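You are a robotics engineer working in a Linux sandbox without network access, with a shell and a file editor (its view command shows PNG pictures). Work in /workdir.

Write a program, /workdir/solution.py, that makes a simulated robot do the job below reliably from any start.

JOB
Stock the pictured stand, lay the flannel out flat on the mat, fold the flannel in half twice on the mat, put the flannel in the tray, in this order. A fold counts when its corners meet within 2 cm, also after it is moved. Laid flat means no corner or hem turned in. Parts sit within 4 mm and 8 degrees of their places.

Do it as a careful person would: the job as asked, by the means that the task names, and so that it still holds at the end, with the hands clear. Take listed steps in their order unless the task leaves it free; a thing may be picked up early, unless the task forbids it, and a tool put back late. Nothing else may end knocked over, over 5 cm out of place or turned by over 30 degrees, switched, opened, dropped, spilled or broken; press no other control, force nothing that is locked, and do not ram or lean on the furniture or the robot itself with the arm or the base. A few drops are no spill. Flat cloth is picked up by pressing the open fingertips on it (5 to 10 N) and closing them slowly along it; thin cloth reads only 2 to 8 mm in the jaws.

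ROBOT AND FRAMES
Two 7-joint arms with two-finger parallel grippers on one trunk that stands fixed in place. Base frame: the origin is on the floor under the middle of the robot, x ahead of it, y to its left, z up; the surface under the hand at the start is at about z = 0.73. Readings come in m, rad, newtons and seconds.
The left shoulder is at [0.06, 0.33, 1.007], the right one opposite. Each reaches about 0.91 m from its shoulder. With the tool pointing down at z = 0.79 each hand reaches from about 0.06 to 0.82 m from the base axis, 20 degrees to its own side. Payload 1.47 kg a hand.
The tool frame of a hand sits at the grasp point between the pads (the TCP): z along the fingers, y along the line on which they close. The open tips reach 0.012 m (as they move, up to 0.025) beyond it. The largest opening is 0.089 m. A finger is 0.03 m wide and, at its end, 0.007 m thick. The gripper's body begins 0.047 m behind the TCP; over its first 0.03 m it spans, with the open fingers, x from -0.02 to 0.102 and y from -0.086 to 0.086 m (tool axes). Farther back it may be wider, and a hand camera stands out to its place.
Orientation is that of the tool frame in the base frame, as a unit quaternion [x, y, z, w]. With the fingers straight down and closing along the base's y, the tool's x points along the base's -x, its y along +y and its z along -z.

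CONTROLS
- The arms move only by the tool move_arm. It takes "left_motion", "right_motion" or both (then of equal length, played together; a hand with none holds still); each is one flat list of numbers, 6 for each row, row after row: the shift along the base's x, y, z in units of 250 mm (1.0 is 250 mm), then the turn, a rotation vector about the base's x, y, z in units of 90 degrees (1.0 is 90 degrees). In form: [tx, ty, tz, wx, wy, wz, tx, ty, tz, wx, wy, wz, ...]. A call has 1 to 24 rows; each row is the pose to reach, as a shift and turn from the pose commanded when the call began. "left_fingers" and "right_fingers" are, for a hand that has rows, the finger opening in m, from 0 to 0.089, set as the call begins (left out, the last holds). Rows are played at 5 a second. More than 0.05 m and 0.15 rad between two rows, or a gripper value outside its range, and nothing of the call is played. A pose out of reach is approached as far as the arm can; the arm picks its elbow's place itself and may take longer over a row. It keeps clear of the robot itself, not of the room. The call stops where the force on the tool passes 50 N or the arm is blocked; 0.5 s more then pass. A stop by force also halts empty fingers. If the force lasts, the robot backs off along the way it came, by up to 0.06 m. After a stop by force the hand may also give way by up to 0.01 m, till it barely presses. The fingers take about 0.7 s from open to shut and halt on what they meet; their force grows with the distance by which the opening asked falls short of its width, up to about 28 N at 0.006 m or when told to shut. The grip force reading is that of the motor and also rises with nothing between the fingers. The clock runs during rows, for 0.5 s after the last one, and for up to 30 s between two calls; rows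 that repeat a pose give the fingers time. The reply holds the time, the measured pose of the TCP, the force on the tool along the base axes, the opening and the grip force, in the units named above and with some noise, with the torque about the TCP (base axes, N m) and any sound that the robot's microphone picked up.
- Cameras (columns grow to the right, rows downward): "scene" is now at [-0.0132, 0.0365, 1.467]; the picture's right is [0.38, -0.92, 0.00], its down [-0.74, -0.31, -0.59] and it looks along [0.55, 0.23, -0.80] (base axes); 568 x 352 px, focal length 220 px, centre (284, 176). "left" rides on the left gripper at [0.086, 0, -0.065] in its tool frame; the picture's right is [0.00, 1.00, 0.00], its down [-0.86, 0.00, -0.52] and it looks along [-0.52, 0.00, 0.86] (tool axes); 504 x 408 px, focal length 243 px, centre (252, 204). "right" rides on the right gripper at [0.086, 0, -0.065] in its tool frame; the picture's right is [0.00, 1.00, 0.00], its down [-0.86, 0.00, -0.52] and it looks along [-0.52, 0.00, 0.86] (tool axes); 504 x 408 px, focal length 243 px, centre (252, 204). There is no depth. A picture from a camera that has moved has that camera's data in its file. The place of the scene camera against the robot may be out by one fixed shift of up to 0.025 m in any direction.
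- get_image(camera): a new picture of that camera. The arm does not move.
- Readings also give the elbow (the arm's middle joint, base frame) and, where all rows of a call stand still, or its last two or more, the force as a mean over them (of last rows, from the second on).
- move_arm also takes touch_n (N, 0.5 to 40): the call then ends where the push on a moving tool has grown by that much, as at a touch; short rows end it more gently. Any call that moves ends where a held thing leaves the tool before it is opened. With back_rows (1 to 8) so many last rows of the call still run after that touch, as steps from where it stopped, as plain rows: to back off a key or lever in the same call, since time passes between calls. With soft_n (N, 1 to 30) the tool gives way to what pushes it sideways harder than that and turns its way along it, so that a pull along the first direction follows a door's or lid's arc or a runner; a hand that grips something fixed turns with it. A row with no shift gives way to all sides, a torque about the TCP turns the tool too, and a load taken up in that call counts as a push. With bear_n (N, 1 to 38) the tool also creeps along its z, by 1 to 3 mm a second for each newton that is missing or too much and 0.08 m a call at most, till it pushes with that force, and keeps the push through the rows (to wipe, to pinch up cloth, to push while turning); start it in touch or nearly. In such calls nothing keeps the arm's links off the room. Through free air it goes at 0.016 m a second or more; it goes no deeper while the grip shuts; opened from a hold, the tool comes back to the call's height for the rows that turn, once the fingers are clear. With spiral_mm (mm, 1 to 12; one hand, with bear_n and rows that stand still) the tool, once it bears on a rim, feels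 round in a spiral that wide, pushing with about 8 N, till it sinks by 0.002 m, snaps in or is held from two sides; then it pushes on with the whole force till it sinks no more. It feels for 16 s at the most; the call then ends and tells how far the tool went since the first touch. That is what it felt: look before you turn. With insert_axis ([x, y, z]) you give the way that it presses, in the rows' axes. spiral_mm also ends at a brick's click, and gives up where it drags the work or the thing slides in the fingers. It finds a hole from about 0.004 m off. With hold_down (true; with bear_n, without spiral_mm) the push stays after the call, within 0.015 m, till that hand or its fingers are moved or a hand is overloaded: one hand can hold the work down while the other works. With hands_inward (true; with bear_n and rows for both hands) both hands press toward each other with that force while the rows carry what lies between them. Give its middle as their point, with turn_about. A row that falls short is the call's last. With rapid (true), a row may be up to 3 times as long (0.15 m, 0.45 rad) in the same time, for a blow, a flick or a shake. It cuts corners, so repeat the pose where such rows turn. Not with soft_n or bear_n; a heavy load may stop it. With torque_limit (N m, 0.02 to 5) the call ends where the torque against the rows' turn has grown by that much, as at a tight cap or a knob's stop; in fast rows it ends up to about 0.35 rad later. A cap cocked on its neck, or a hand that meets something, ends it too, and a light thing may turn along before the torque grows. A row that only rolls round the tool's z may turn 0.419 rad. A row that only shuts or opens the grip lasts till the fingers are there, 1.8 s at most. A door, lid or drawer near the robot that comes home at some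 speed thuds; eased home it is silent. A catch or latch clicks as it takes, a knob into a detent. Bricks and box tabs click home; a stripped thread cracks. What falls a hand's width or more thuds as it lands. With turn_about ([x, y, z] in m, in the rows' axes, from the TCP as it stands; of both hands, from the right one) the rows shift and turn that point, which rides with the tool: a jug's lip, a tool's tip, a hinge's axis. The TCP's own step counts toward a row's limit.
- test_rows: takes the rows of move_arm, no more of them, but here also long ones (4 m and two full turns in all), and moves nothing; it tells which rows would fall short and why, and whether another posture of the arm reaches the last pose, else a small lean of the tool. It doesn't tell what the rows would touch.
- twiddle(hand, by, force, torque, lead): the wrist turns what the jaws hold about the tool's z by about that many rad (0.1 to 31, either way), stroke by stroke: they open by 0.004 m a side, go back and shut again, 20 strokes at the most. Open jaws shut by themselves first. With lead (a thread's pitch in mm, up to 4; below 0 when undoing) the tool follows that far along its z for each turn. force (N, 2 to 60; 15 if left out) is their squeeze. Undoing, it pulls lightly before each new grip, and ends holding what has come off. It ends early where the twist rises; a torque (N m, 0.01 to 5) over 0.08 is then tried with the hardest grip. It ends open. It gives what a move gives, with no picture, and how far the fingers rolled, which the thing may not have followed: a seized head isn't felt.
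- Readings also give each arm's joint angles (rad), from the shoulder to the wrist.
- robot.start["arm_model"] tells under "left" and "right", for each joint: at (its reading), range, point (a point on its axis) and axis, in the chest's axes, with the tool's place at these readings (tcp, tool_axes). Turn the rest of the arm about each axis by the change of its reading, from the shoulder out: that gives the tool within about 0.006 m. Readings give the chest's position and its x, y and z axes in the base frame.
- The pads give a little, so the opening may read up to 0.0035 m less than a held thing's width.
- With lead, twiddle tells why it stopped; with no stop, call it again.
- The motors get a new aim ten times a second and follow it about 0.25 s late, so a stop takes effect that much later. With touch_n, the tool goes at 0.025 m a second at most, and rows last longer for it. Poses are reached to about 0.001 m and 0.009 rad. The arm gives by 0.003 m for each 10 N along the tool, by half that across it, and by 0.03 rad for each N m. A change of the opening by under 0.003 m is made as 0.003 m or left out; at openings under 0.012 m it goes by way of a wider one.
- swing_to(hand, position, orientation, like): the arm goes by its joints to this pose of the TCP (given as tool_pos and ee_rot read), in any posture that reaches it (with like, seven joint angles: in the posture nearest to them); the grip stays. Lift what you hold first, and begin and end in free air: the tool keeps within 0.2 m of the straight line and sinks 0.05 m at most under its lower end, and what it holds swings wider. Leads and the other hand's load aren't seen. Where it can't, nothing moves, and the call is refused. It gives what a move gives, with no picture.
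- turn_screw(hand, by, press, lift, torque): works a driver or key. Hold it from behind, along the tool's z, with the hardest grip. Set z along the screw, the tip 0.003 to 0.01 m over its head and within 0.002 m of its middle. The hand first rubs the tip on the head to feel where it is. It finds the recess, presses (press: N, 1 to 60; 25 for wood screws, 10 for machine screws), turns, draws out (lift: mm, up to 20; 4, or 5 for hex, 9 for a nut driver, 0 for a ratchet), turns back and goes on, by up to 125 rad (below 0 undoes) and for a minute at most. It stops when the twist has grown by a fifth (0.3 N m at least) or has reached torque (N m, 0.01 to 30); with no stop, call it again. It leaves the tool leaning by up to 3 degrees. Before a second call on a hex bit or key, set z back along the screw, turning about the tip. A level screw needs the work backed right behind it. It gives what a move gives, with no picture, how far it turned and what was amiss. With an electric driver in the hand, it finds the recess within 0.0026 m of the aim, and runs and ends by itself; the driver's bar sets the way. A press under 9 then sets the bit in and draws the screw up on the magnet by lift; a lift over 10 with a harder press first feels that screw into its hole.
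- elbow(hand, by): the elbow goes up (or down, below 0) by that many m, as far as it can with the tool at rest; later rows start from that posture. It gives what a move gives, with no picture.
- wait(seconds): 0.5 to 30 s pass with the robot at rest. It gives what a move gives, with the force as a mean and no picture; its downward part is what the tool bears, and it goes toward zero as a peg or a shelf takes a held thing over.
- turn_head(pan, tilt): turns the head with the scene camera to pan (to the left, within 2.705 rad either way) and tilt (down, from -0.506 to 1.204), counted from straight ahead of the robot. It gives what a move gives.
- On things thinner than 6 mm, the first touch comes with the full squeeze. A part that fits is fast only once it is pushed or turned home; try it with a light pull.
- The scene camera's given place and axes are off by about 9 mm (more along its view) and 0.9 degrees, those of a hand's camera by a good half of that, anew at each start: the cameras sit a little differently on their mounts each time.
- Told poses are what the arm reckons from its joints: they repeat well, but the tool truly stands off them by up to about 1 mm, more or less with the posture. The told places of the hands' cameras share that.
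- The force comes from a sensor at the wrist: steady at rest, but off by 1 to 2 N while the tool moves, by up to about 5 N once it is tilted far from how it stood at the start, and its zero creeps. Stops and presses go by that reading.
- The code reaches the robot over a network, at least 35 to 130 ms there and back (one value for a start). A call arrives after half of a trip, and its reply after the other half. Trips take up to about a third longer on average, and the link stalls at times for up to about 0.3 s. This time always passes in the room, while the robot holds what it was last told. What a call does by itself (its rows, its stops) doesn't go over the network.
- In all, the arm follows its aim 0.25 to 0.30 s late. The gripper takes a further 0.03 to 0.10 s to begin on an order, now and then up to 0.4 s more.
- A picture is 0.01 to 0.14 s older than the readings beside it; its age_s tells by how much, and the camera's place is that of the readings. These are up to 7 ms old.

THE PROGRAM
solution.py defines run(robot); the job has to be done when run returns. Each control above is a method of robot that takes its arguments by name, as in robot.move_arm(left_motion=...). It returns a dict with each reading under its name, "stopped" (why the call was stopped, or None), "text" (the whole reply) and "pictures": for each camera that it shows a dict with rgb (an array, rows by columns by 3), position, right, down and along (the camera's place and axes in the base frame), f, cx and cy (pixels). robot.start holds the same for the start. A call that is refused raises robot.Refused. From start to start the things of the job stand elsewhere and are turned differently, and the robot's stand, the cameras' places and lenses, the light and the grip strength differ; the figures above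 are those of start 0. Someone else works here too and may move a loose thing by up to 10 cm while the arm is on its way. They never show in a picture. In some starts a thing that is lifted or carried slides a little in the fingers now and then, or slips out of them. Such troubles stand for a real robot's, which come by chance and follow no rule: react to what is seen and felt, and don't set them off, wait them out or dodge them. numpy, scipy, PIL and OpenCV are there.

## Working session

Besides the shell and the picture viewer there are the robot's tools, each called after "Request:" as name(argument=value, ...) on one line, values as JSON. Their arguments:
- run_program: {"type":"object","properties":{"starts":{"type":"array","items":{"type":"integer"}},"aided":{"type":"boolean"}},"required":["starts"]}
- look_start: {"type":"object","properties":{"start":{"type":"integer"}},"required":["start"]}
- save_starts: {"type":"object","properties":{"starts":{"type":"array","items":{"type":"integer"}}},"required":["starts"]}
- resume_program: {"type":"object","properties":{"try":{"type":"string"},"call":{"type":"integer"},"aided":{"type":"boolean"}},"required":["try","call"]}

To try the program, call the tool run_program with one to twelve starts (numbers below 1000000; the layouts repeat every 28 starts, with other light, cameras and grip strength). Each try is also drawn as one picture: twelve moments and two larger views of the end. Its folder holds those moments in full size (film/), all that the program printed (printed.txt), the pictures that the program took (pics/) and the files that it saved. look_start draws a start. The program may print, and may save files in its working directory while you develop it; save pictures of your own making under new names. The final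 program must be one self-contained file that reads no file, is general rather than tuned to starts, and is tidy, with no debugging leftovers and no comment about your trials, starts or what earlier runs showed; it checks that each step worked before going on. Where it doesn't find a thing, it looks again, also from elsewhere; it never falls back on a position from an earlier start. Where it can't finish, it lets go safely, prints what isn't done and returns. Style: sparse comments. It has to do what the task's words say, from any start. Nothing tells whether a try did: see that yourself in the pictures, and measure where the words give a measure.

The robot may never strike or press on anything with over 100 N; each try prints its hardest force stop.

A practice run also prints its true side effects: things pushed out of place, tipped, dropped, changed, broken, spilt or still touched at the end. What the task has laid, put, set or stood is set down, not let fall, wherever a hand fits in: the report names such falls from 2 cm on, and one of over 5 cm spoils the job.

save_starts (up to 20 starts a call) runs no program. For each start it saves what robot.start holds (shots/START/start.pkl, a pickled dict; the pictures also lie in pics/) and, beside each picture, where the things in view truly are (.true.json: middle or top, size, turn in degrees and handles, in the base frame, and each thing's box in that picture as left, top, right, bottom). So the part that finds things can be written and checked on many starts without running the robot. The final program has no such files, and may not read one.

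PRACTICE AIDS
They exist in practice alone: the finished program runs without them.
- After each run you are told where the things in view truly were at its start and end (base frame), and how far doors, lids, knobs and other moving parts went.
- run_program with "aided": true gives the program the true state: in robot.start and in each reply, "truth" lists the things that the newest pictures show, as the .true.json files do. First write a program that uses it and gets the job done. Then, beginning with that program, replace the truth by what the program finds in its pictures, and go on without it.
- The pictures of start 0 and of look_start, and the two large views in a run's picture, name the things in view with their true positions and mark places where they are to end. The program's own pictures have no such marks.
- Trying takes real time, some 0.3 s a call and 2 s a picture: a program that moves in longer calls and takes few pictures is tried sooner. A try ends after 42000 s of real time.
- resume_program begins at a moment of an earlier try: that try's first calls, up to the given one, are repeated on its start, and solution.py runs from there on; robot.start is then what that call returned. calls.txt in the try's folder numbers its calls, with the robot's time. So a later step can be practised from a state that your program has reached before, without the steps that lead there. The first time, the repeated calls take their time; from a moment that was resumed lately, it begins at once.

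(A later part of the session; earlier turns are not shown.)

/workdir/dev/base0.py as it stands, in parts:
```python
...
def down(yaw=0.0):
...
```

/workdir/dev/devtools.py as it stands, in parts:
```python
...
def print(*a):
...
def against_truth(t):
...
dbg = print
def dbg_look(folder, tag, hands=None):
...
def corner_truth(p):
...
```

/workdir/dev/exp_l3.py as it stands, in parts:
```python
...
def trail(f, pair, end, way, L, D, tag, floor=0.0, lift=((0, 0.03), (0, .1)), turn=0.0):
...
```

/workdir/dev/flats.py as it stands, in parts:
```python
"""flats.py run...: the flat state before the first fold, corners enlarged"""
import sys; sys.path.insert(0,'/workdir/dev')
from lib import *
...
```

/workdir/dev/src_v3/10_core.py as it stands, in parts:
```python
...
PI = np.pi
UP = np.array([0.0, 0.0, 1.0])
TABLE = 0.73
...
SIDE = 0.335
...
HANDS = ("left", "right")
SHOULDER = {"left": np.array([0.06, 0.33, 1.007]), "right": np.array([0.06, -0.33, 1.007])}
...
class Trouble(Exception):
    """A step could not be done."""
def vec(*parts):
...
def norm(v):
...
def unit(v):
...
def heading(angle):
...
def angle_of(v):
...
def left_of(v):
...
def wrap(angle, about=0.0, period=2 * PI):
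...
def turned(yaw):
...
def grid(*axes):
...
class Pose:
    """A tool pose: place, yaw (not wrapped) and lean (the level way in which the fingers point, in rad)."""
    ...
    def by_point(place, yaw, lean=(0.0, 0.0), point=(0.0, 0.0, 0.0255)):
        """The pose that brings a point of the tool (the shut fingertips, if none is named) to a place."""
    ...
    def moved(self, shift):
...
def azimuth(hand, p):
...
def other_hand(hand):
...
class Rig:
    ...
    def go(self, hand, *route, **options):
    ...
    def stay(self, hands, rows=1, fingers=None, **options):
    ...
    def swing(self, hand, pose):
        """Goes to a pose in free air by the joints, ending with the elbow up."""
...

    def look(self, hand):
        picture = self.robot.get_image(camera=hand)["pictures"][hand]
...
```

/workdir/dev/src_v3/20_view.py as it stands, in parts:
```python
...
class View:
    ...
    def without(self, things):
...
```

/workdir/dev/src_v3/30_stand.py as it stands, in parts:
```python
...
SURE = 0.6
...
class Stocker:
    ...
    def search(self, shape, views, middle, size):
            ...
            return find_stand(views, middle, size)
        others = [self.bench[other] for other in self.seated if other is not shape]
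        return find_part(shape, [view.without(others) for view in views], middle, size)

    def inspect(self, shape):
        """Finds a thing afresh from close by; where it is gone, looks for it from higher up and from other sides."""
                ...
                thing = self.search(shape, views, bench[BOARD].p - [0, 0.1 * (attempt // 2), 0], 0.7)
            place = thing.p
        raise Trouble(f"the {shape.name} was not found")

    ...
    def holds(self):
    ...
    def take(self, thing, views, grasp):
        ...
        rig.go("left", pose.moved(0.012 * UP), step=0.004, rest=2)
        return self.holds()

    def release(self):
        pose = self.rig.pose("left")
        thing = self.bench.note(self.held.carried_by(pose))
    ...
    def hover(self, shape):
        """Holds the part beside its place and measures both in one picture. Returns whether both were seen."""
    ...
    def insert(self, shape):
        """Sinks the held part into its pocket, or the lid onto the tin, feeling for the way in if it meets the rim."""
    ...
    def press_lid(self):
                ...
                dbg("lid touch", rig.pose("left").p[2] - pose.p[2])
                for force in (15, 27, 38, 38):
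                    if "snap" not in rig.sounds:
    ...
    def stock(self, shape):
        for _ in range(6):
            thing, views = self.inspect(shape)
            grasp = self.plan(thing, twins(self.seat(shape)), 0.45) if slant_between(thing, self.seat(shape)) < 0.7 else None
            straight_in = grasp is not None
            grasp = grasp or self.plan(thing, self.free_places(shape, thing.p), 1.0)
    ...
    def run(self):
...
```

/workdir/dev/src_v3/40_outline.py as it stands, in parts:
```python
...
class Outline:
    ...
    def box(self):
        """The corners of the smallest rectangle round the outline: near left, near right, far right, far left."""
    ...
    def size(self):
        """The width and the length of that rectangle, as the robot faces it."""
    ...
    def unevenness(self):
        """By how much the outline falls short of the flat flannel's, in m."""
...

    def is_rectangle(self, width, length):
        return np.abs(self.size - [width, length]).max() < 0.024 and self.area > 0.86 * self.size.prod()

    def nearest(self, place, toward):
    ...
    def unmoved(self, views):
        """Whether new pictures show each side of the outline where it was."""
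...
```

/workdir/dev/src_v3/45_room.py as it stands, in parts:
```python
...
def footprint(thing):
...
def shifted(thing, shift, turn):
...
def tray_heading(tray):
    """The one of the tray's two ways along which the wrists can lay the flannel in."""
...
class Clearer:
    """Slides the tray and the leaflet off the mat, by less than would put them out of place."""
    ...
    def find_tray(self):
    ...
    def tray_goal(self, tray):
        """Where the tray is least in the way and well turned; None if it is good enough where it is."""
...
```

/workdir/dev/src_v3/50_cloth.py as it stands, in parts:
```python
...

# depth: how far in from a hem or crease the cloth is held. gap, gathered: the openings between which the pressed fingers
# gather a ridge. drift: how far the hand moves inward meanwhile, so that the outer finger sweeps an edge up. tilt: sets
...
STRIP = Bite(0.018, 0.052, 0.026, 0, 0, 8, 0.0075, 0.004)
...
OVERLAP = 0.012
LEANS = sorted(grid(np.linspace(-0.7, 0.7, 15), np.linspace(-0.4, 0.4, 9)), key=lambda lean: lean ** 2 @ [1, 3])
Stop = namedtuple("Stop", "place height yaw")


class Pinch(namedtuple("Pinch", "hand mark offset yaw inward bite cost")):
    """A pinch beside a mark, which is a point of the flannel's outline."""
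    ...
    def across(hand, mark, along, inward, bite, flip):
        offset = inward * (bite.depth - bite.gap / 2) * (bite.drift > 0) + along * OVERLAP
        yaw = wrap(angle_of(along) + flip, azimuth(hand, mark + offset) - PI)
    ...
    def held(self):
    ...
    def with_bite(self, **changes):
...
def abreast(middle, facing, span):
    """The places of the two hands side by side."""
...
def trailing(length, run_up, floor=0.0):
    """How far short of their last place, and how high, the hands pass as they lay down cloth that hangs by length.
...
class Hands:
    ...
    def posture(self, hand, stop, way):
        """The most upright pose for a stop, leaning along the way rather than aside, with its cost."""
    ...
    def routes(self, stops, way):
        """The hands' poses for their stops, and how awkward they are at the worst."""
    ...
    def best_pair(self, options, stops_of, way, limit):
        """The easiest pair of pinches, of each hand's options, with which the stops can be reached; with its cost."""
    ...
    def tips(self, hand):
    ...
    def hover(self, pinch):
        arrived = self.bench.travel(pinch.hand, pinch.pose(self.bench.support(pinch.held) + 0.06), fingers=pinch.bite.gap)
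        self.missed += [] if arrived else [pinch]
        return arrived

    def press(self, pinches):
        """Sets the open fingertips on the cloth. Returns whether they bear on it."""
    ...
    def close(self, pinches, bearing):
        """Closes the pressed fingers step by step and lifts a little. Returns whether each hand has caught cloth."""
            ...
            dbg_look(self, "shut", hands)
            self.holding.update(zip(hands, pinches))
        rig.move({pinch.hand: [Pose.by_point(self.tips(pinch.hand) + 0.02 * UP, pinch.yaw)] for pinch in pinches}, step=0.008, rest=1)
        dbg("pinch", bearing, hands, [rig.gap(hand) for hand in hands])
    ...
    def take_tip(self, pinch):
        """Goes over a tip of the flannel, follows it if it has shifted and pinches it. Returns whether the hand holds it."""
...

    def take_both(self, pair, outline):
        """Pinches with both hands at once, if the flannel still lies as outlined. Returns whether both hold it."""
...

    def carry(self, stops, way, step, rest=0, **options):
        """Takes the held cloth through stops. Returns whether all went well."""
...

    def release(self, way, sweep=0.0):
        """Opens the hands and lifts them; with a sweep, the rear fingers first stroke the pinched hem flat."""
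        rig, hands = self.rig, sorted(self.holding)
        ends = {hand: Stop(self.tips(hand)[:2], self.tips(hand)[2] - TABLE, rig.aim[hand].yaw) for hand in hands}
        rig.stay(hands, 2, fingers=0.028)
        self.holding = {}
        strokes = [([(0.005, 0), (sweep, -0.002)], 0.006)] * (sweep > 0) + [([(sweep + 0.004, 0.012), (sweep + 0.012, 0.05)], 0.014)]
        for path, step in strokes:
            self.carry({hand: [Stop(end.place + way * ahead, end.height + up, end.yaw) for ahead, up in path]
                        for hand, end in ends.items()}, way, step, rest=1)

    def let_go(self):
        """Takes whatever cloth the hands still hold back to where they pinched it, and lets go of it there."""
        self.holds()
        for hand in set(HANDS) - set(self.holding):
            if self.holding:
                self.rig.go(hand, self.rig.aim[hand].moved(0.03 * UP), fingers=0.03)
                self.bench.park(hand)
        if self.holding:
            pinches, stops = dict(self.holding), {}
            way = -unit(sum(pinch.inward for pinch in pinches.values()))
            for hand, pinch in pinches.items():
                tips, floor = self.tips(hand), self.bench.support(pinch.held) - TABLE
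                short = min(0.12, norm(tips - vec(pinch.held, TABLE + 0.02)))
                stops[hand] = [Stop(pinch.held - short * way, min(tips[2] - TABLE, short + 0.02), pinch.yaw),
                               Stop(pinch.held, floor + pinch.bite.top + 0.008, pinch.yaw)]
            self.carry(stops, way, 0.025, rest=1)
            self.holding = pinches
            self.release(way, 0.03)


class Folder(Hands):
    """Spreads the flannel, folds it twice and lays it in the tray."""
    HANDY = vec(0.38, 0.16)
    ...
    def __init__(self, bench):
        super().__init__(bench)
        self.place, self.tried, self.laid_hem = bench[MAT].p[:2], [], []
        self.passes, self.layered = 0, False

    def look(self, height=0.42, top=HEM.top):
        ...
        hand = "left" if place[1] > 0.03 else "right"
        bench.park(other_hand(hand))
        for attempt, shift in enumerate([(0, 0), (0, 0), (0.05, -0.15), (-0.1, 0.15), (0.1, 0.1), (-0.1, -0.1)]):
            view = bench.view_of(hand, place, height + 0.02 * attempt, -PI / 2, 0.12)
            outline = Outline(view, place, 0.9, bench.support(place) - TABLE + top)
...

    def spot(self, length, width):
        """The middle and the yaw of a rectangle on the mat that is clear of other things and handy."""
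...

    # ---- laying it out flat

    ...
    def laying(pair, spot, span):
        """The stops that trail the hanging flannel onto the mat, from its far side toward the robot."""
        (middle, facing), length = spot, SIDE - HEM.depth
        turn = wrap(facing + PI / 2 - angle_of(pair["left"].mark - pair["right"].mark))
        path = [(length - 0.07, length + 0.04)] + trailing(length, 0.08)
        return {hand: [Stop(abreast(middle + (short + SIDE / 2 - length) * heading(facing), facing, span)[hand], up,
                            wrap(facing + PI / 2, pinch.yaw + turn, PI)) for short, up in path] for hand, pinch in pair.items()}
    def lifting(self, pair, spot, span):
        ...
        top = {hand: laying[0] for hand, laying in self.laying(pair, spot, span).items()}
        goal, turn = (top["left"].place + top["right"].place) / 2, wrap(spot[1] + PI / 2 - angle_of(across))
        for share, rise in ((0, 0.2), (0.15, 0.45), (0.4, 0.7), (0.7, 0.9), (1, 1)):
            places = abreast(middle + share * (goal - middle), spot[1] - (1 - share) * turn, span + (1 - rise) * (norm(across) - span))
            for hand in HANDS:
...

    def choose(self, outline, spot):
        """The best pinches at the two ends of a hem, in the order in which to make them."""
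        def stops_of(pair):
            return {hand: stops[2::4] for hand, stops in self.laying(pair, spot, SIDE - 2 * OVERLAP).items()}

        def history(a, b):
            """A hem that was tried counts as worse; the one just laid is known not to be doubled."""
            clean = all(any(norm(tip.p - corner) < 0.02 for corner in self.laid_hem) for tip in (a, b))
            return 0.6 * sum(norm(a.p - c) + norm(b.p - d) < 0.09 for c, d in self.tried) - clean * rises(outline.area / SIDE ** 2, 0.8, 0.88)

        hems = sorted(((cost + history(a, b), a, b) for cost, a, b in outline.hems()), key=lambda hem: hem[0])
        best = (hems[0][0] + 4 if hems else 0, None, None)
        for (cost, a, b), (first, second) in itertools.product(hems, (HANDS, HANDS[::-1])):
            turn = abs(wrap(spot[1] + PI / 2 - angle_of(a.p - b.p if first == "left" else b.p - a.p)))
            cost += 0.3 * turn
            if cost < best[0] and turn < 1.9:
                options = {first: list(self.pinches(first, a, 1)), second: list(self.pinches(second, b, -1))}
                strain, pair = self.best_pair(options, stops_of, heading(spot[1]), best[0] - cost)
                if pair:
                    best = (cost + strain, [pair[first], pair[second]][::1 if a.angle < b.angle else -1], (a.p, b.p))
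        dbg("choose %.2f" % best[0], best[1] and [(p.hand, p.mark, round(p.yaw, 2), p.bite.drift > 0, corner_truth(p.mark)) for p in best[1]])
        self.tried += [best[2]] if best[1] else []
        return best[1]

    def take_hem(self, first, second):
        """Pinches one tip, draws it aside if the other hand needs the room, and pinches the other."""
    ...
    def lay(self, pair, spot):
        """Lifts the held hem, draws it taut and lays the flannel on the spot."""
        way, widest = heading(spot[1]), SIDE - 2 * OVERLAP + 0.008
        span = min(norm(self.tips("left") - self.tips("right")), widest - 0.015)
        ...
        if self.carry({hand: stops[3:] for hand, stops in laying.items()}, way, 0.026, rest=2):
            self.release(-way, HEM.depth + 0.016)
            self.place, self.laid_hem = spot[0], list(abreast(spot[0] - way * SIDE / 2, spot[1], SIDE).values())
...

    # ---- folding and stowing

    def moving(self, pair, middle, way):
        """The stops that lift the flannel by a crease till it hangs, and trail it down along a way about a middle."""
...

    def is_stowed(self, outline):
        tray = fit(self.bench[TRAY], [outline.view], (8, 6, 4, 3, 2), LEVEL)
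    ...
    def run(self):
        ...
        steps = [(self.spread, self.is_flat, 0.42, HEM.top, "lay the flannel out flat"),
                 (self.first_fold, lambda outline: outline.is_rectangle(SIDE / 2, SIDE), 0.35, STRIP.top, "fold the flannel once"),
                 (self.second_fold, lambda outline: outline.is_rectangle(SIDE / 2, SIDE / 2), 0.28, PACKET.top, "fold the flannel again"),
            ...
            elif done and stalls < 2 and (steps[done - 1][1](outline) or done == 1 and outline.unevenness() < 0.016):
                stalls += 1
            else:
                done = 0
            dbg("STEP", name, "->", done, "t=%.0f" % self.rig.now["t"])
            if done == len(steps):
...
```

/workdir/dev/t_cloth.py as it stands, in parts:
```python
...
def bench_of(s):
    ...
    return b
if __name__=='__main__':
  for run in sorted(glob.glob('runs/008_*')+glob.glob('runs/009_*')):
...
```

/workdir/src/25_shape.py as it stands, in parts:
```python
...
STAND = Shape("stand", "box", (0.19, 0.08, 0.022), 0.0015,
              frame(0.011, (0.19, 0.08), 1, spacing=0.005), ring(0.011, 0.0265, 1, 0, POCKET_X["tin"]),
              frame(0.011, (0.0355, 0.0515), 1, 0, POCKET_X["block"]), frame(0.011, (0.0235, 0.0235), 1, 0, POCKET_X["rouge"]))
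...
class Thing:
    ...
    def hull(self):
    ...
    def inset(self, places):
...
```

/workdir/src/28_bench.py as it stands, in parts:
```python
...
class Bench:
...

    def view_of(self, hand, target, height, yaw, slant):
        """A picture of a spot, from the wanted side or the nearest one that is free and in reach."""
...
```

```bash
cd /workdir
python3 - <<'E'
import sys; sys.path.insert(0,'dev')
from sub import sub
S='src/30_stand.py'
sub(S,'''        others = [self.bench[other] for other in self.seated if other is not shape]
        return find_part(shape, [view.without(others) for view in views], middle, size)
''','''        views = [view.without(self.bench[other] for other in self.seated if other is not shape) for view in views]
        found, before = find_part(shape, views, middle, size), self.bench[shape].p
        in_shadow = [fit_part(shape, views, before, lean) for lean in (0.28, 0.45) if found.score < 0.75]
        return best_of([found] + [thing for thing in in_shadow if thing.score > SURE and norm(thing.p - before) < 0.008])
''')
sub(S,'''            place = thing.p
        raise Trouble(f"the {shape.name} was not found")''','''            place = thing.p if thing.score > 0.3 else place
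        raise Trouble(f"the {shape.name} was not found")''')
sub(S,'for force in (15, 27, 38, 38):','for force in (15, 24, 29, 34, 38, 38):')
sub(S,'''        for _ in range(6):
            thing, views = self.inspect(shape)
''','''        for _ in range(6):
            self.bench.unwind("left")
            thing, views = self.inspect(shape)
''')
B='src/28_bench.py'
sub(B,'''    def view_of(self''','''    def unwind(self, hand):
        """Brings an arm whose shoulder has wound up back into its plain posture."""
        if abs(self.rig.now[hand + "_joint angles"][2]) > 1.1:
            pose = Pose((0.43, 0.38 if hand == "left" else -0.17, TABLE + 0.24), -1.7)
            dbg("unwind", hand, self.rig.now[hand + "_joint angles"])
            if self.travel(hand, pose):
                self.rig.swing(hand, pose)
            dbg("unwound", hand, self.rig.now[hand + "_joint angles"])

    def view_of(self''')
sub('src/10_core.py','''    def look(self, hand):''','''    def raise_elbow(self, hand):
        """Gets an elbow that has sunk toward the other arm out of its way."""
        aside = left_of(heading(azimuth(hand, self.aim[hand].p))) @ (self.now[hand + "_elbow"] - SHOULDER[hand])[:2]
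        if aside * np.sign(SHOULDER[hand][1]) < -0.05:
            with contextlib.suppress(self.robot.Refused):
                self.now = self.robot.elbow(hand=hand, by=0.1)
            dbg("elbow", hand, aside, self.now[hand + "_elbow"], self.now[hand + "_joint angles"])

    def look(self, hand):''')
sub('src/40_outline.py','''    def is_rectangle(self, width, length):
        return np.abs(self.size - [width, length]).max() < 0.024 and self.area > 0.86 * self.size.prod()
''','''    def is_folded(self, width, length):
        """Whether it is a rectangle of this size; layers that do not meet make it larger by half as much as they miss."""
        excess = self.size - [width, length] - 0.004
        return (-0.012 < excess).all() and (excess < [0.009, 0.016 if length > width else 0.01]).all() and self.area > 0.9 * self.size.prod()
''')
E
python3 - <<'E'
s=open('/workdir/src/50_cloth.py').read()
def sub(a,b):
    global s
    assert s.count(a)==1,(a,s.count(a)); s=s.replace(a,b)
def between(a,b,new):
    global s
    i=s.index(a); j=s.index(b,i); s=s[:i]+new+s[j:]
between('# depth: how far','LEANS =','''# depth: how far in from a hem or crease the cloth is held. overlap: how far in from its side. gap, gathered: the openings
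# between which the pressed fingers gather a ridge. drift: how far the hand moves inward meanwhile, so that the outer finger
# sweeps an edge up. tilt: sets both fingertips down. press: the push. rise: how far the hand lifts off before it shuts.
# top: the cloth's height.
Bite = namedtuple("Bite", "depth overlap gap gathered drift tilt press rise top")
HEM = Bite(0.034, 0.012, 0.044, 0.012, 0.016, 0.02, 6, 0, 0.002)
SHEET = Bite(0.018, 0.012, 0.036, 0.012, 0, 0, 6, 0, 0.002)
CREASE = Bite(0.018, 0.012, 0.052, 0.026, 0, 0, 8, 0.0075, 0.004)
LAYERS = Bite(0.018, 0.017, 0.042, 0.028, 0, 0, 6, 0.009, 0.004)
PACKET = Bite(0.036, 0.012, 0.048, 0.012, 0.018, 0.04, 7, 0, 0.007)
''')
sub('''Stop = namedtuple("Stop", "place height yaw")
''','''Stop = namedtuple("Stop", "place height yaw")
Spot = namedtuple("Spot", "middle way run_up")
''')
sub('along * OVERLAP','along * bite.overlap')
sub('''        self.missed += [] if arrived else [pinch]
        return arrived
''','''        if arrived:
            self.rig.raise_elbow(pinch.hand)
        else:
            self.missed.append(pinch)
        return arrived
''')
sub('''        self.holds()
        self.missed += [pinch for pinch in pinches if pinch.hand not in self.holding]
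        return all(hand in self.holding for hand in hands)
''','''        empty = [pinch for pinch in pinches if not bearing or rig.gap(pinch.hand) < 0.0015]
        self.holding.update((pinch.hand, pinch) for pinch in pinches if bearing and rig.gap(pinch.hand) >= 0.0015)
        self.missed += empty
        if empty:
            rig.stay([pinch.hand for pinch in empty], 3, fingers=bite.gap)
        return not empty
''')
sub('''            self.holding.update(zip(hands, pinches))
''','')
between('    def take_both(','    def carry(','''    def take_sheet(self, pinches):
        """Pinches with the hovering hands at once; one that comes up empty tries again with a wider bite."""
        for wider in (0, 0.008, 0.02):
            pinches = [pinch for pinch in pinches if pinch.hand not in self.holding]
            trying = [pinch.with_bite(gap=pinch.bite.gap + wider) for pinch in pinches]
            if wider:
                self.rig.stay([pinch.hand for pinch in trying], 2, fingers=trying[0].bite.gap)
            if self.close(trying, self.press(trying)):
                return True
        return False

    def take_layers(self, crease, hems):
        """Pinches two layers at their open hems. Lifting their crease first raises one arch in both."""
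        rig = self.rig
        for height, gap in ((0.032, hems.bite.gap), (0.05, 0.034), (0.04, 0.04)):
            rig.go(crease.hand, Pose.by_point(vec(crease.held, TABLE + height), crease.yaw), step=0.008, rest=2)
            pinch = hems.with_bite(gap=gap)
            if self.holding.pop(hems.hand, None):
                rig.stay(hems.hand, 4, fingers=gap)
            if self.close([pinch], self.press([pinch])) and 0.0034 < rig.gap(hems.hand) < 0.007:
                return self.holds()
        return False

    def take_both(self, pair, outline):
        """Pinches with both hands, if the flannel still lies as outlined. Returns whether both hold it."""
        self.bench.park("left")
        if not (self.hover(pair["right"]) and self.hover(pair["left"]) and outline.unmoved([self.rig.look(hand) for hand in HANDS])):
            return False
        if pair["right"].bite is LAYERS:
            return self.take_sheet([pair["left"]]) and self.take_layers(pair["left"], pair["right"])
        return self.take_sheet(pair.values())

''')
between('    def release(','class Folder','''    def release(self, way, sweep=0.0):
        """Opens the hands and lifts them; with a sweep, the rear fingers first stroke the pinched hem flat."""
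        rig, hands = self.rig, sorted(self.holding)
        ends = {hand: Stop(self.tips(hand)[:2], self.tips(hand)[2] - TABLE, rig.aim[hand].yaw) for hand in hands}
        middle = np.mean([end.place for end in ends.values()], 0)
        rig.stay(hands, 2, fingers=0.028)
        self.holding = {}
        strokes = [([(0.005, 0), (0.5 * sweep, -0.004), (sweep, -0.004)], 0.006)] * (sweep > 0)
        for path, step in strokes + [([(sweep + 0.004, 0.012), (sweep + 0.012, 0.05)], 0.014)]:
            self.carry({hand: [Stop(end.place + way * ahead + 0.16 * min(ahead, sweep) * unit(end.place - middle), end.height + up, end.yaw)
                               for ahead, up in path] for hand, end in ends.items()}, way, step, rest=1)

    def let_go(self):
        """Sets down whatever cloth the hands still hold; what hangs from them is trailed over the mat toward the robot."""
        self.holds()
        for hand in set(HANDS) - set(self.holding):
            if self.holding:
                self.rig.go(hand, self.rig.aim[hand].moved(0.03 * UP), fingers=0.03)
                self.bench.park(hand)
        if self.holding:
            pinches, mat = dict(self.holding), self.bench[MAT].p
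            middle = np.mean([self.tips(hand) for hand in pinches], 0)
            way, end, up = -unit(sum(pinch.inward for pinch in pinches.values())), middle[:2], middle[2] - TABLE
            if up > 0.08:
                way, end = vec(-1, 0), vec(mat[0] - 0.13, np.clip(middle[1], mat[1] - 0.05, mat[1] + 0.03))
            path = [(min(up, 0.3) - 0.02, up)] * (up > 0.08) + [(0, self.bench.support(end) - TABLE + 0.012)]
            self.carry({hand: [Stop(self.tips(hand)[:2] + end - middle[:2] - short * way, height, self.rig.aim[hand].yaw)
                               for short, height in path] for hand in pinches}, way, 0.025, rest=1)
            self.holding = pinches
            self.release(way, 0.03)


''')
sub('''        self.place, self.tried, self.laid_hem = bench[MAT].p[:2], [], []
        self.passes, self.layered = 0, False
''','''        self.place, self.laid_edge = bench[MAT].p[:2], []
        self.passes, self.repeats, self.smoothed = 0, 0, False
''')
sub('''        bench.park(other_hand(hand))
        for attempt, shift''','''        bench.park(other_hand(hand))
        bench.unwind(hand)
        for attempt, shift''')
between('    def spot(','    # ---- laying it out flat','''    def spot(self, toward, length, width, run_up):
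        """A handy place on the mat for a rectangle that is laid along a heading, clear of other things and with room for the run-up."""
        bench, options = self.bench, []
        rim = np.array([vec(place * [length, width] / 2, 0.008) for place in grid(*[np.linspace(-1, 1, 11)] * 2) if np.abs(place).max() > 0.99])
        touchdown = grid([-length / 2 - run_up], np.linspace(-width, width, 11) / 2, [0])
        leeway = MAT.size[:2] / 2 - turned(toward).apply(rim).max(0)[:2]
        for x, y, turn in grid(np.linspace(-leeway[0], leeway[0], 17), np.linspace(-leeway[1], leeway[1], 23), (-0.1, -0.05, 0, 0.05, 0.1)):
            middle = bench[MAT].p + [x, y, 0]
            points, line = (turned(toward + turn).apply(part) + middle for part in (rim, touchdown))
            rooms = vec(bench[MAT].inset(points).min() + 0.006, -bench[TRAY].inset(points).max() - 0.02, 0.003 - bench[BOARD].inset(points).max(),
                        bench[STAND].distance(points).min(), bench[LEAFLET].distance(points).min() - 0.04)
            short = max(0, bench[TRAY].inset(line).max() + 0.005, bench[LEAFLET].inset(line).max() + 0.005)
            handiness = 2 * np.abs(middle[:2] - self.HANDY).sum() + 0.5 * abs(turn) + 10 * max(0, middle[1] - 0.3)
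            options.append((np.exp(-rooms / 0.012).sum() + handiness + 6 * short, Spot(middle[:2], heading(toward + turn), max(0.03, run_up - short))))
        return min(options, key=lambda option: option[0])[1]

''')
sub('''        (middle, facing), length = spot, SIDE - HEM.depth
''','''        facing, length = angle_of(-spot.way), SIDE - HEM.depth
''')
sub('''trailing(length, 0.08)
        return {hand: [Stop(abreast(middle + (short + SIDE / 2 - length) * heading(facing), facing, span)[hand], up,''','''trailing(length, spot.run_up)
        return {hand: [Stop(abreast(spot.middle - (short + SIDE / 2 - length) * spot.way, facing, span)[hand], up,''')
sub('''wrap(spot[1] + PI / 2 - angle_of(across))''','''wrap(angle_of(spot.way) - PI / 2 - angle_of(across))''')
sub('''spot[1] - (1 - share) * turn''','''angle_of(-spot.way) - (1 - share) * turn''')
between('    def choose(','    def take_hem(','''    def choose(self, outline, spot):
        """The best pinches at the two ends of a hem, in the order in which to make them; None if no hem can be taken."""
        def stops_of(pair):
            return {hand: stops[2::4] for hand, stops in self.laying(pair, spot, SIDE - 2 * HEM.overlap).items()}

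        def just_laid(*tips):
            return all(any(norm(tip.p - end) < 0.045 for end in self.laid_edge) for tip in tips)

        # Taking the edge just laid again only helps a flannel that is nearly open.
        again = np.interp(outline.area / SIDE ** 2, (0.84, 0.88, 0.94, 0.98), (3, -1, -1, 0)) + 1.5 * self.repeats
        hems = sorted(((cost + again * just_laid(a, b), a, b) for cost, a, b in outline.hems()), key=lambda hem: hem[0])
        best = (hems[0][0] + 4 if hems else 0, None, False)
        for (cost, a, b), (first, second) in itertools.product(hems, (HANDS, HANDS[::-1])):
            turn = abs(wrap(angle_of(spot.way) - PI / 2 - angle_of(a.p - b.p if first == "left" else b.p - a.p)))
            cost += 0.3 * turn
            if cost < best[0] and turn < 1.9:
                options = {first: list(self.pinches(first, a, 1)), second: list(self.pinches(second, b, -1))}
                strain, pair = self.best_pair(options, stops_of, -spot.way, best[0] - cost)
                if pair:
                    best = (cost + strain, [pair[first], pair[second]][::1 if a.angle < b.angle else -1], just_laid(a, b))
        dbg("choose %.2f" % best[0], best[1] and [(p.hand, p.mark, round(p.yaw, 2), p.bite.drift > 0, corner_truth(p.mark)) for p in best[1]])
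        self.repeats = (self.repeats + 1) * best[2]
        return best[1]

''')
sub('''        way, widest = heading(spot[1]), SIDE - 2 * OVERLAP + 0.008''','''        way, widest = -spot.way, SIDE - 2 * HEM.overlap + 0.008''')
between('''            self.release(-way, HEM.depth + 0.016)''','    # ---- folding and stowing','''            self.place, self.laid_edge, self.missed = spot.middle, [self.tips(hand)[:2] + 0.02 * spot.way for hand in HANDS], []
            self.release(spot.way, HEM.depth + 0.026)

    def draw(self, outline):
        """Draws a tip of the flannel out, and toward the place where both hands reach well."""
        shift, mat, options = (self.HANDY + self.bench[MAT].p[:2]) / 2 - outline.middle, self.bench[MAT].p[:2], []
        for tip, hand, side in itertools.product(outline.tips, HANDS, (1, -1)):
            outward = unit(tip.p - outline.middle)
            goal = np.clip(tip.p + shift + 0.05 * outward, mat - 0.17, mat + 0.17)
            for pinch in self.pinches(hand, tip, side):
                stop = Stop(goal, 0.03, wrap(pinch.yaw, azimuth(hand, goal) - PI))
                if stop.yaw == pinch.yaw or abs(stop.yaw - pinch.yaw) < 1:
                    options.append((self.strain(pinch) + tip.angle - 15 * outward @ (goal - tip.p), pinch, stop))
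        options = [(cost + self.posture(pinch.hand, stop, pinch.inward)[0], pinch, stop)
                   for cost, pinch, stop in sorted(options, key=lambda option: option[0])[:12] if cost < np.inf]
        if not options:
            raise Trouble("the flannel lies where no hand can pinch it")
        _, pinch, stop = min(options, key=lambda option: option[0])
        dbg("draw", pinch.hand, pinch.mark, stop.place, corner_truth(pinch.mark))
        self.bench.park(other_hand(pinch.hand))
        if self.take_tip(pinch) and self.carry({pinch.hand: [stop]}, pinch.inward, 0.015, rest=1):
            self.place = (outline.middle + stop.place) / 2

    def smooth(self, outline):
        """Strokes each corner outward with the shut fingertips, just clear of the cloth, so that none stays curled up."""
        strokes = {hand: [] for hand in HANDS}
        for corner in outline.box:
            way, options = unit(corner - outline.middle), []
            for hand, flip in itertools.product(HANDS, (-PI / 2, PI / 2)):
                yaw = wrap(angle_of(way) + flip, azimuth(hand, corner) - PI)
                route, cost = self.routes({hand: [Stop(corner + way * ahead, self.bench.support(corner - 0.02 * way) - TABLE + up, yaw)
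                                                  for ahead, up in ((-0.06, 0.04), (-0.055, 0.005), (-0.035, 0.0035), (0.004, 0.0035), (0.008, 0.04))]}, way)
                options.append((cost + 0.05 * abs(yaw + PI / 2) + 0.5 * norm(corner - SHOULDER[hand][:2]), hand, route[hand]))
            cost, hand, route = min(options, key=lambda option: option[0])
            dbg("stroke", hand, round(cost, 2), corner_truth(corner), round(route[2].yaw, 2), route[3].lean)
            strokes[hand] += [route] if cost < 4 else []
        for hand in HANDS:
            if strokes[hand]:
                self.bench.park(other_hand(hand))
            for route in strokes[hand]:
                if self.bench.travel(hand, route[0], fingers=0):
                    self.rig.go(hand, route[1], step=0.012, rest=1)
                    self.rig.go(hand, *route[2:], step=0.008, rest=1)

    def spread(self, outline):
        """One step toward a flat flannel: a hem is taken and laid afresh or, once it lies open, the corners are smoothed."""
        self.smoothed = not self.smoothed and outline.unevenness() < 0.028 and self.is_on_mat(outline)
        if self.smoothed:
            self.smooth(outline)
            return
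        spot = self.spot(PI, SIDE, SIDE, 0.08)
        dbg("spot", spot.middle - self.bench[MAT].p[:2], spot)
        self.passes += 1
        pinches = self.choose(outline, spot)
        if pinches is None:
            self.draw(outline)
        elif self.take_hem(*pinches):
            self.lay({pinch.hand: pinch for pinch in pinches}, spot)

    def is_on_mat(self, outline):
        return self.bench[MAT].inset(outline.corners).min() > -0.012

    def is_flat(self, outline):
        return self.smoothed and outline.unevenness() < 0.011 + 0.0006 * min(self.passes, 8) and self.is_on_mat(outline)

''')
between('    def moving(','    def is_stowed(','''    def moving(self, pair, spot):
        """The stops that lift the flannel by a crease till it hangs, and trail it down on a spot."""
        left, right = (pair[hand].held for hand in HANDS)
        turn, length = wrap(angle_of(spot.way) + PI / 2 - angle_of(left - right), 0, PI), SIDE / 2 - SHEET.depth
        end, floor = spot.middle + spot.way * (length - SIDE / 4), self.bench.support(spot.middle) - TABLE + pair["left"].bite.top / 2
        path = [((left + right) / 2, length + 0.04, 0)]
        path += [(end - spot.way * short, up, turn) for short, up in trailing(length, spot.run_up, floor)]
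        span = norm(left - right) * (1.01 if pair["right"].bite.rise else 0.99)
        return {hand: [Stop(abreast(place, angle_of(left - right) - PI / 2 + twist, span)[hand], up, pinch.yaw + twist)
                       for place, up, twist in path] for hand, pinch in pair.items()}

    def take_up(self, outline, marks, bites, spot):
        """Lifts the flannel by the line between two marks and brings it to where it starts to trail. Returns whether it did."""
        along = unit(marks[1] - marks[0])
        options = {hand: [Pinch.across(hand, mark, side * along, left_of(along), bite, flip) for flip in (0, PI)]
                   for hand, mark, bite, side in zip(HANDS, marks, bites, (1, -1))}
        cost, pair = self.best_pair(options, lambda pair: self.moving(pair, spot), spot.way, 12)
        dbg("plan", round(cost, 2), spot, pair and [(p.mark, round(p.yaw, 2)) for p in pair.values()])
        if not (pair and self.take_both(pair, outline)):
            return False
        self.place = spot.middle
        return self.carry({hand: stops[:2] for hand, stops in self.moving(pair, spot).items()}, spot.way, 0.022, rest=1)

    def lay_down(self, spot):
        dbg_look(self, "high")
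        stops = self.moving(self.holding, spot)
        if (self.carry({hand: stops[hand][1:3] for hand in HANDS}, spot.way, 0.02, rest=2)
                and self.carry({hand: stops[hand][3:] for hand in HANDS}, spot.way, 0.024, rest=1)):
            dbg_look(self, "down")
            self.place, self.laid_edge = spot.middle, [self.tips(hand)[:2] + 0.02 * spot.way for hand in HANDS]
            self.release(spot.way)

    def fold(self, outline, ends, bites, spot):
        """Folds the flannel along the line between two ends: its halves hang together and are laid down as one."""
        if self.take_up(outline, [outline.nearest(*ends), outline.nearest(*ends[::-1])], bites, spot):
            self.lay_down(spot)

    def first_fold(self, outline):
        """Leaves a strip with its crease on the left."""
        near_left, near_right, far_right, far_left = outline.corners
        self.fold(outline, [(far_left + far_right) / 2, (near_left + near_right) / 2], (SHEET, SHEET), self.spot(PI / 2, SIDE / 2, SIDE, 0.11))

    def second_fold(self, outline):
        """Leaves a packet with its new crease toward the robot."""
        near_left, near_right, far_right, far_left = outline.box
        self.fold(outline, [(near_left + far_left) / 2, (near_right + far_right) / 2], (CREASE, LAYERS), self.spot(PI, SIDE / 2, SIDE / 2, 0.11))

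    def stow(self, outline):
        """Carries the packet by its second crease and draws it into the tray over the far rim."""
        def spot_in(tray):
            return Spot(tray.p[:2], -heading(tray_heading(tray)), 0.08)

        tray = Clearer(self.bench).find_tray()
        if self.take_up(outline, outline.box[:2], (PACKET, PACKET), spot_in(tray)):
            seen = find_level(TRAY, [self.rig.look(hand) for hand in HANDS], tray.p, np.arange(0, PI / 2, 0.04))
            dbg("tray from above", seen.score, against_truth(seen))
            if seen.score > 0.3 and 0.008 < norm(seen.p - tray.p) < 0.13:
                tray = self.bench.note(seen)
            self.lay_down(spot_in(tray))

''')
s=s.replace('is_rectangle','is_folded').replace('0.35, STRIP.top','0.35, CREASE.top')
sub('''                stalls += 1
            else:
                done = 0
''','''                stalls += 1
            elif done:
                done, self.smoothed = 0, False
''')
sub('''                if stop.yaw == pinch.yaw or abs(stop.yaw - pinch.yaw) < 1:''','''                if abs(stop.yaw - pinch.yaw) < 1:''')
open('/workdir/src/50_cloth.py','w').write(s)
E
grep -n "OVERLAP\|STRIP\|spot\[" src/*.py
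cat > dev/t_plan.py <<'E'
import sys; sys.path.insert(0,'/workdir/dev')
from t_cloth import *
import builtins, lib
class Box:
    def __init__(s, m, yaw, l, w): s.middle=m; s.box = s.corners = np.array([m+turned(yaw).apply([x*l/2,y*w/2,0])[:2] for x,y in ((-1,1),(-1,-1),(1,-1),(1,1))])
    def nearest(s, a, b): return a
def cleared(s):
    b=bench_of(s); b.wall=b[MAT].p[1]+.6; c=Clearer(b)
    tray=b[TRAY]; g=c.tray_goal(tray)
    if g: b.note(g)
    L=b[LEAFLET]; L=b.note(Thing(LEAFLET,L.p,turned(wrap(L.yaw,0,PI))))
    if b[MAT].inset(footprint(L)).max()>.003:
        turn=np.clip(-L.yaw,-.3,.3); b.note(shifted(L,.039*heading(L.yaw+turn/2),turn))
    st=b[STAND]; intr=b[MAT].inset(st.hull()).max()
    if intr>.02: b.note(shifted(st,(0,intr),0))
    return b
if __name__=='__main__':
  for s in map(int, sys.argv[1:] or range(28)):
    b=cleared(s); t0=time.time(); out=['%2d'%s]
    f=Folder(b); spot=f.spot(PI,SIDE,SIDE,.08); t1=time.time()-t0; m,psi=spot.middle,angle_of(-spot.way); o=Box(m,psi,SIDE,SIDE); C=o.box
    out.append('%s %.2f in %.3f r%.2f'%(np.round(m,2),psi,b[MAT].inset(C).min(),spot.run_up))
    pair={'left':Pinch.across('left',C[0],unit(C[1]-C[0]),heading(psi),HEM,0),'right':Pinch.across('right',C[1],unit(C[0]-C[1]),heading(psi),HEM,0)}
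    r,cost=f.routes(f.laying(pair,spot,.311),heading(psi)); out.append('lay %.2f'%cost)
    f.take_both=lambda *a: False; logs=[]
    f.fold.__func__.__globals__['dbg']=lambda *a: logs.append(a)
    b.park=lambda h:0; b.travel=lambda *a,**k:False
    f.smooth(o); out.append(' '.join('%s%.1f'%(l[1][0],l[2]) for l in logs))
    def rep(n): _,cost,sp,ps=logs[-1]; out.append('%s %.2f %s r%.2f'%(n,cost,sp.middle.round(2),sp.run_up)); return sp.middle,sp.way
    f.first_fold(o); mid,way=rep('f1'); f.second_fold(Box(mid,wrap(angle_of(way)+PI/2,0,PI),SIDE,SIDE/2)); mid,way=rep('f2')
    Clearer.find_tray=lambda self: self.bench[TRAY]
    f.stow(Box(mid,wrap(angle_of(way),0,PI),SIDE/2,SIDE/2)); rep('st')
    builtins.print(' | '.join(out),'%.1f %.0fs'%(t1,time.time()-t0),flush=True)
E
(python3 dev/t_plan.py $(seq 0 13) > /tmp/a.txt 2>&1 & python3 dev/t_plan.py $(seq 14 27) > /tmp/b.txt 2>&1; wait; cat /tmp/a.txt /tmp/b.txt)
```

```text
src/25_shape.py:271:        normal, pulled = 0.02 * np.outer(UP, UP) + 1e-6 * np.eye(3), 0.02 * spot[2] * UP + 1e-6 * spot
 0 | [0.5  0.23] -0.00 in 0.033 r0.08 | lay 0.57 | l0.2 r0.3 l0.4 l0.3 | f1 0.00 [0.5 0.2] r0.11 | f2 0.01 [0.42 0.16] r0.11 | st 0.01 [ 0.45 -0.13] r0.08 0.8 3s
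 1 | [0.45 0.21] -0.00 in 0.033 r0.08 | lay 0.29 | l0.2 r0.2 l0.3 l0.3 | f1 0.00 [0.45 0.21] r0.11 | f2 0.00 [0.39 0.16] r0.11 | st 0.00 [ 0.41 -0.12] r0.08 0.8 3s
 2 | [0.45 0.21] -0.00 in 0.037 r0.08 | lay 0.32 | l0.2 r0.3 l0.3 l0.3 | f1 0.00 [0.45 0.18] r0.11 | f2 0.00 [0.39 0.16] r0.11 | st 0.00 [ 0.44 -0.14] r0.08 0.8 3s
 3 | [0.42 0.2 ] -0.00 in 0.005 r0.04 | lay 0.09 | l0.2 r0.2 l0.5 l0.3 | f1 0.36 [0.42 0.17] r0.11 | f2 0.00 [0.39 0.16] r0.11 | st 0.00 [ 0.37 -0.15] r0.08 0.8 3s
 4 | [0.5  0.26] -0.00 in 0.033 r0.08 | lay 0.70 | l0.2 r0.3 l0.4 l0.3 | f1 0.00 [0.5  0.23] r0.11 | f2 0.04 [0.42 0.18] r0.11 | st 0.01 [ 0.5  -0.08] r0.08 0.8 4s
 5 | [0.44 0.2 ] -0.00 in 0.028 r0.08 | lay 0.20 | l0.2 r0.2 l0.3 l0.3 | f1 0.00 [0.45 0.17] r0.11 | f2 0.00 [0.39 0.16] r0.11 | st 0.04 [ 0.4  -0.18] r0.08 0.7 3s
 6 | [0.45 0.2 ] -0.00 in 0.037 r0.08 | lay 0.32 | l0.2 r0.2 l0.3 l0.3 | f1 0.00 [0.45 0.17] r0.11 | f2 0.00 [0.39 0.16] r0.11 | st 0.00 [ 0.42 -0.15] r0.08 0.7 3s
 7 | [0.45 0.3 ] -0.00 in 0.037 r0.08 | lay 0.56 | l0.2 l0.3 l0.3 l0.3 | f1 0.30 [0.45 0.27] r0.11 | f2 0.04 [0.39 0.22] r0.11 | st 0.00 [ 0.4  -0.06] r0.08 0.6 3s
 8 | [0.45 0.26] -0.00 in 0.033 r0.08 | lay 0.43 | l0.2 l0.3 l0.3 l0.3 | f1 0.00 [0.45 0.23] r0.11 | f2 0.01 [0.39 0.2 ] r0.11 | st 0.01 [ 0.46 -0.1 ] r0.08 0.9 3s
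 9 | [0.43 0.19] -0.00 in 0.019 r0.07 | lay 0.16 | l0.2 r0.2 l0.4 l0.3 | f1 0.08 [0.44 0.16] r0.11 | f2 0.00 [0.39 0.16] r0.11 | st 0.00 [ 0.41 -0.16] r0.08 0.8 3s
10 | [0.5 0.3] -0.00 in 0.037 r0.08 | lay 1.06 | l0.2 l0.2 l0.4 l0.3 | f1 0.30 [0.5  0.27] r0.11 | f2 0.07 [0.42 0.22] r0.11 | st 0.00 [ 0.47 -0.05] r0.08 0.6 4s
11 | [0.43 0.31] -0.00 in 0.014 r0.06 | lay 0.49 | l0.2 l0.2 l0.3 l0.3 | f1 0.50 [0.44 0.3 ] r0.11 | f2 0.07 [0.39 0.25] r0.11 | st 0.00 [ 0.47 -0.02] r0.08 0.7 4s
12 | [0.44 0.22] -0.00 in 0.028 r0.08 | lay 0.29 | l0.2 r0.3 l0.3 l0.3 | f1 0.00 [0.45 0.21] r0.11 | f2 0.00 [0.39 0.16] r0.11 | st 0.00 [ 0.44 -0.11] r0.08 0.8 3s
13 | [0.43 0.18] -0.00 in 0.014 r0.06 | lay 0.12 | l0.2 r0.2 l0.4 l0.3 | f1 0.31 [0.43 0.16] r0.11 | f2 0.00 [0.39 0.16] r0.11 | st 0.00 [ 0.4  -0.18] r0.08 0.6 2s
14 | [0.42 0.29] -0.00 in 0.009 r0.08 | lay 0.38 | l0.1 l0.3 l0.3 l0.3 | f1 0.42 [0.44 0.28] r0.11 | f2 0.07 [0.39 0.23] r0.11 | st 0.00 [ 0.38 -0.04] r0.08 0.8 3s
15 | [0.45 0.18] -0.00 in 0.037 r0.08 | lay 0.20 | l0.2 r0.2 l0.4 l0.3 | f1 0.00 [0.45 0.16] r0.11 | f2 0.00 [0.39 0.16] r0.11 | st 0.00 [ 0.37 -0.18] r0.08 0.8 3s
16 | [0.43 0.21] -0.00 in 0.014 r0.07 | lay 0.19 | l0.2 r0.2 l0.3 l0.3 | f1 0.00 [0.43 0.2 ] r0.11 | f2 0.00 [0.39 0.16] r0.11 | st 0.00 [ 0.4  -0.13] r0.08 0.8 3s
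17 | [0.45 0.2 ] -0.00 in 0.033 r0.08 | lay 0.26 | l0.2 r0.2 l0.3 l0.3 | f1 0.00 [0.45 0.17] r0.11 | f2 0.00 [0.39 0.16] r0.11 | st 0.00 [ 0.41 -0.15] r0.08 0.7 3s
18 | [0.44 0.22] -0.00 in 0.023 r0.08 | lay 0.29 | l0.2 r0.3 l0.3 l0.3 | f1 0.00 [0.45 0.22] r0.11 | f2 0.01 [0.39 0.17] r0.11 | st 0.01 [ 0.47 -0.1 ] r0.08 0.8 3s
19 | [0.43 0.33] -0.00 in 0.014 r0.08 | lay 0.65 | l0.2 l0.2 l0.3 l0.3 | f1 0.53 [0.45 0.3 ] r0.07 | f2 0.12 [0.39 0.28] r0.11 | st 0.00 [0.41 0.02] r0.08 0.7 4s
20 | [0.45 0.21] -0.00 in 0.033 r0.08 | lay 0.29 | l0.2 r0.3 l0.3 l0.3 | f1 0.00 [0.45 0.18] r0.11 | f2 0.00 [0.39 0.16] r0.11 | st 0.00 [ 0.43 -0.14] r0.08 0.7 3s
21 | [0.43 0.23] -0.00 in 0.014 r0.08 | lay 0.29 | l0.2 r0.3 l0.3 l0.3 | f1 0.00 [0.45 0.23] r0.11 | f2 0.01 [0.39 0.18] r0.11 | st 0.00 [ 0.37 -0.09] r0.08 0.7 3s
22 | [0.42 0.14] -0.00 in 0.009 r0.08 | lay 0.10 | l0.2 r0.2 r0.3 l0.3 | f1 0.00 [0.44 0.16] r0.11 | f2 0.00 [0.39 0.16] r0.11 | st 0.00 [ 0.42 -0.17] r0.08 0.8 2s
23 | [0.44 0.23] -0.00 in 0.019 r0.08 | lay 0.29 | l0.2 r0.3 l0.3 l0.3 | f1 0.00 [0.45 0.22] r0.11 | f2 0.01 [0.39 0.17] r0.11 | st 0.00 [ 0.4  -0.12] r0.08 0.7 3s
24 | [0.43 0.22] -0.00 in 0.019 r0.07 | lay 0.26 | l0.2 r0.3 l0.3 l0.3 | f1 0.00 [0.44 0.21] r0.11 | f2 0.00 [0.39 0.16] r0.11 | st 0.00 [ 0.42 -0.12] r0.08 0.7 3s
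25 | [0.43 0.22] -0.00 in 0.019 r0.08 | lay 0.26 | l0.2 r0.3 l0.3 l0.4 | f1 0.00 [0.45 0.22] r0.11 | f2 0.01 [0.39 0.17] r0.11 | st 0.00 [ 0.42 -0.1 ] r0.08 0.7 3s
26 | [0.45 0.2 ] -0.00 in 0.037 r0.08 | lay 0.29 | l0.2 r0.2 l0.4 l0.3 | f1 0.00 [0.45 0.17] r0.11 | f2 0.00 [0.39 0.16] r0.11 | st 0.07 [ 0.4  -0.18] r0.08 0.6 3s
27 | [0.42 0.24] -0.00 in 0.009 r0.05 | lay 0.19 | l0.2 r0.3 l0.4 l0.3 | f1 0.91 [0.43 0.24] r0.11 | f2 0.01 [0.39 0.2 ] r0.11 | st 0.00 [ 0.38 -0.08] r0.08 0.8 3s
```

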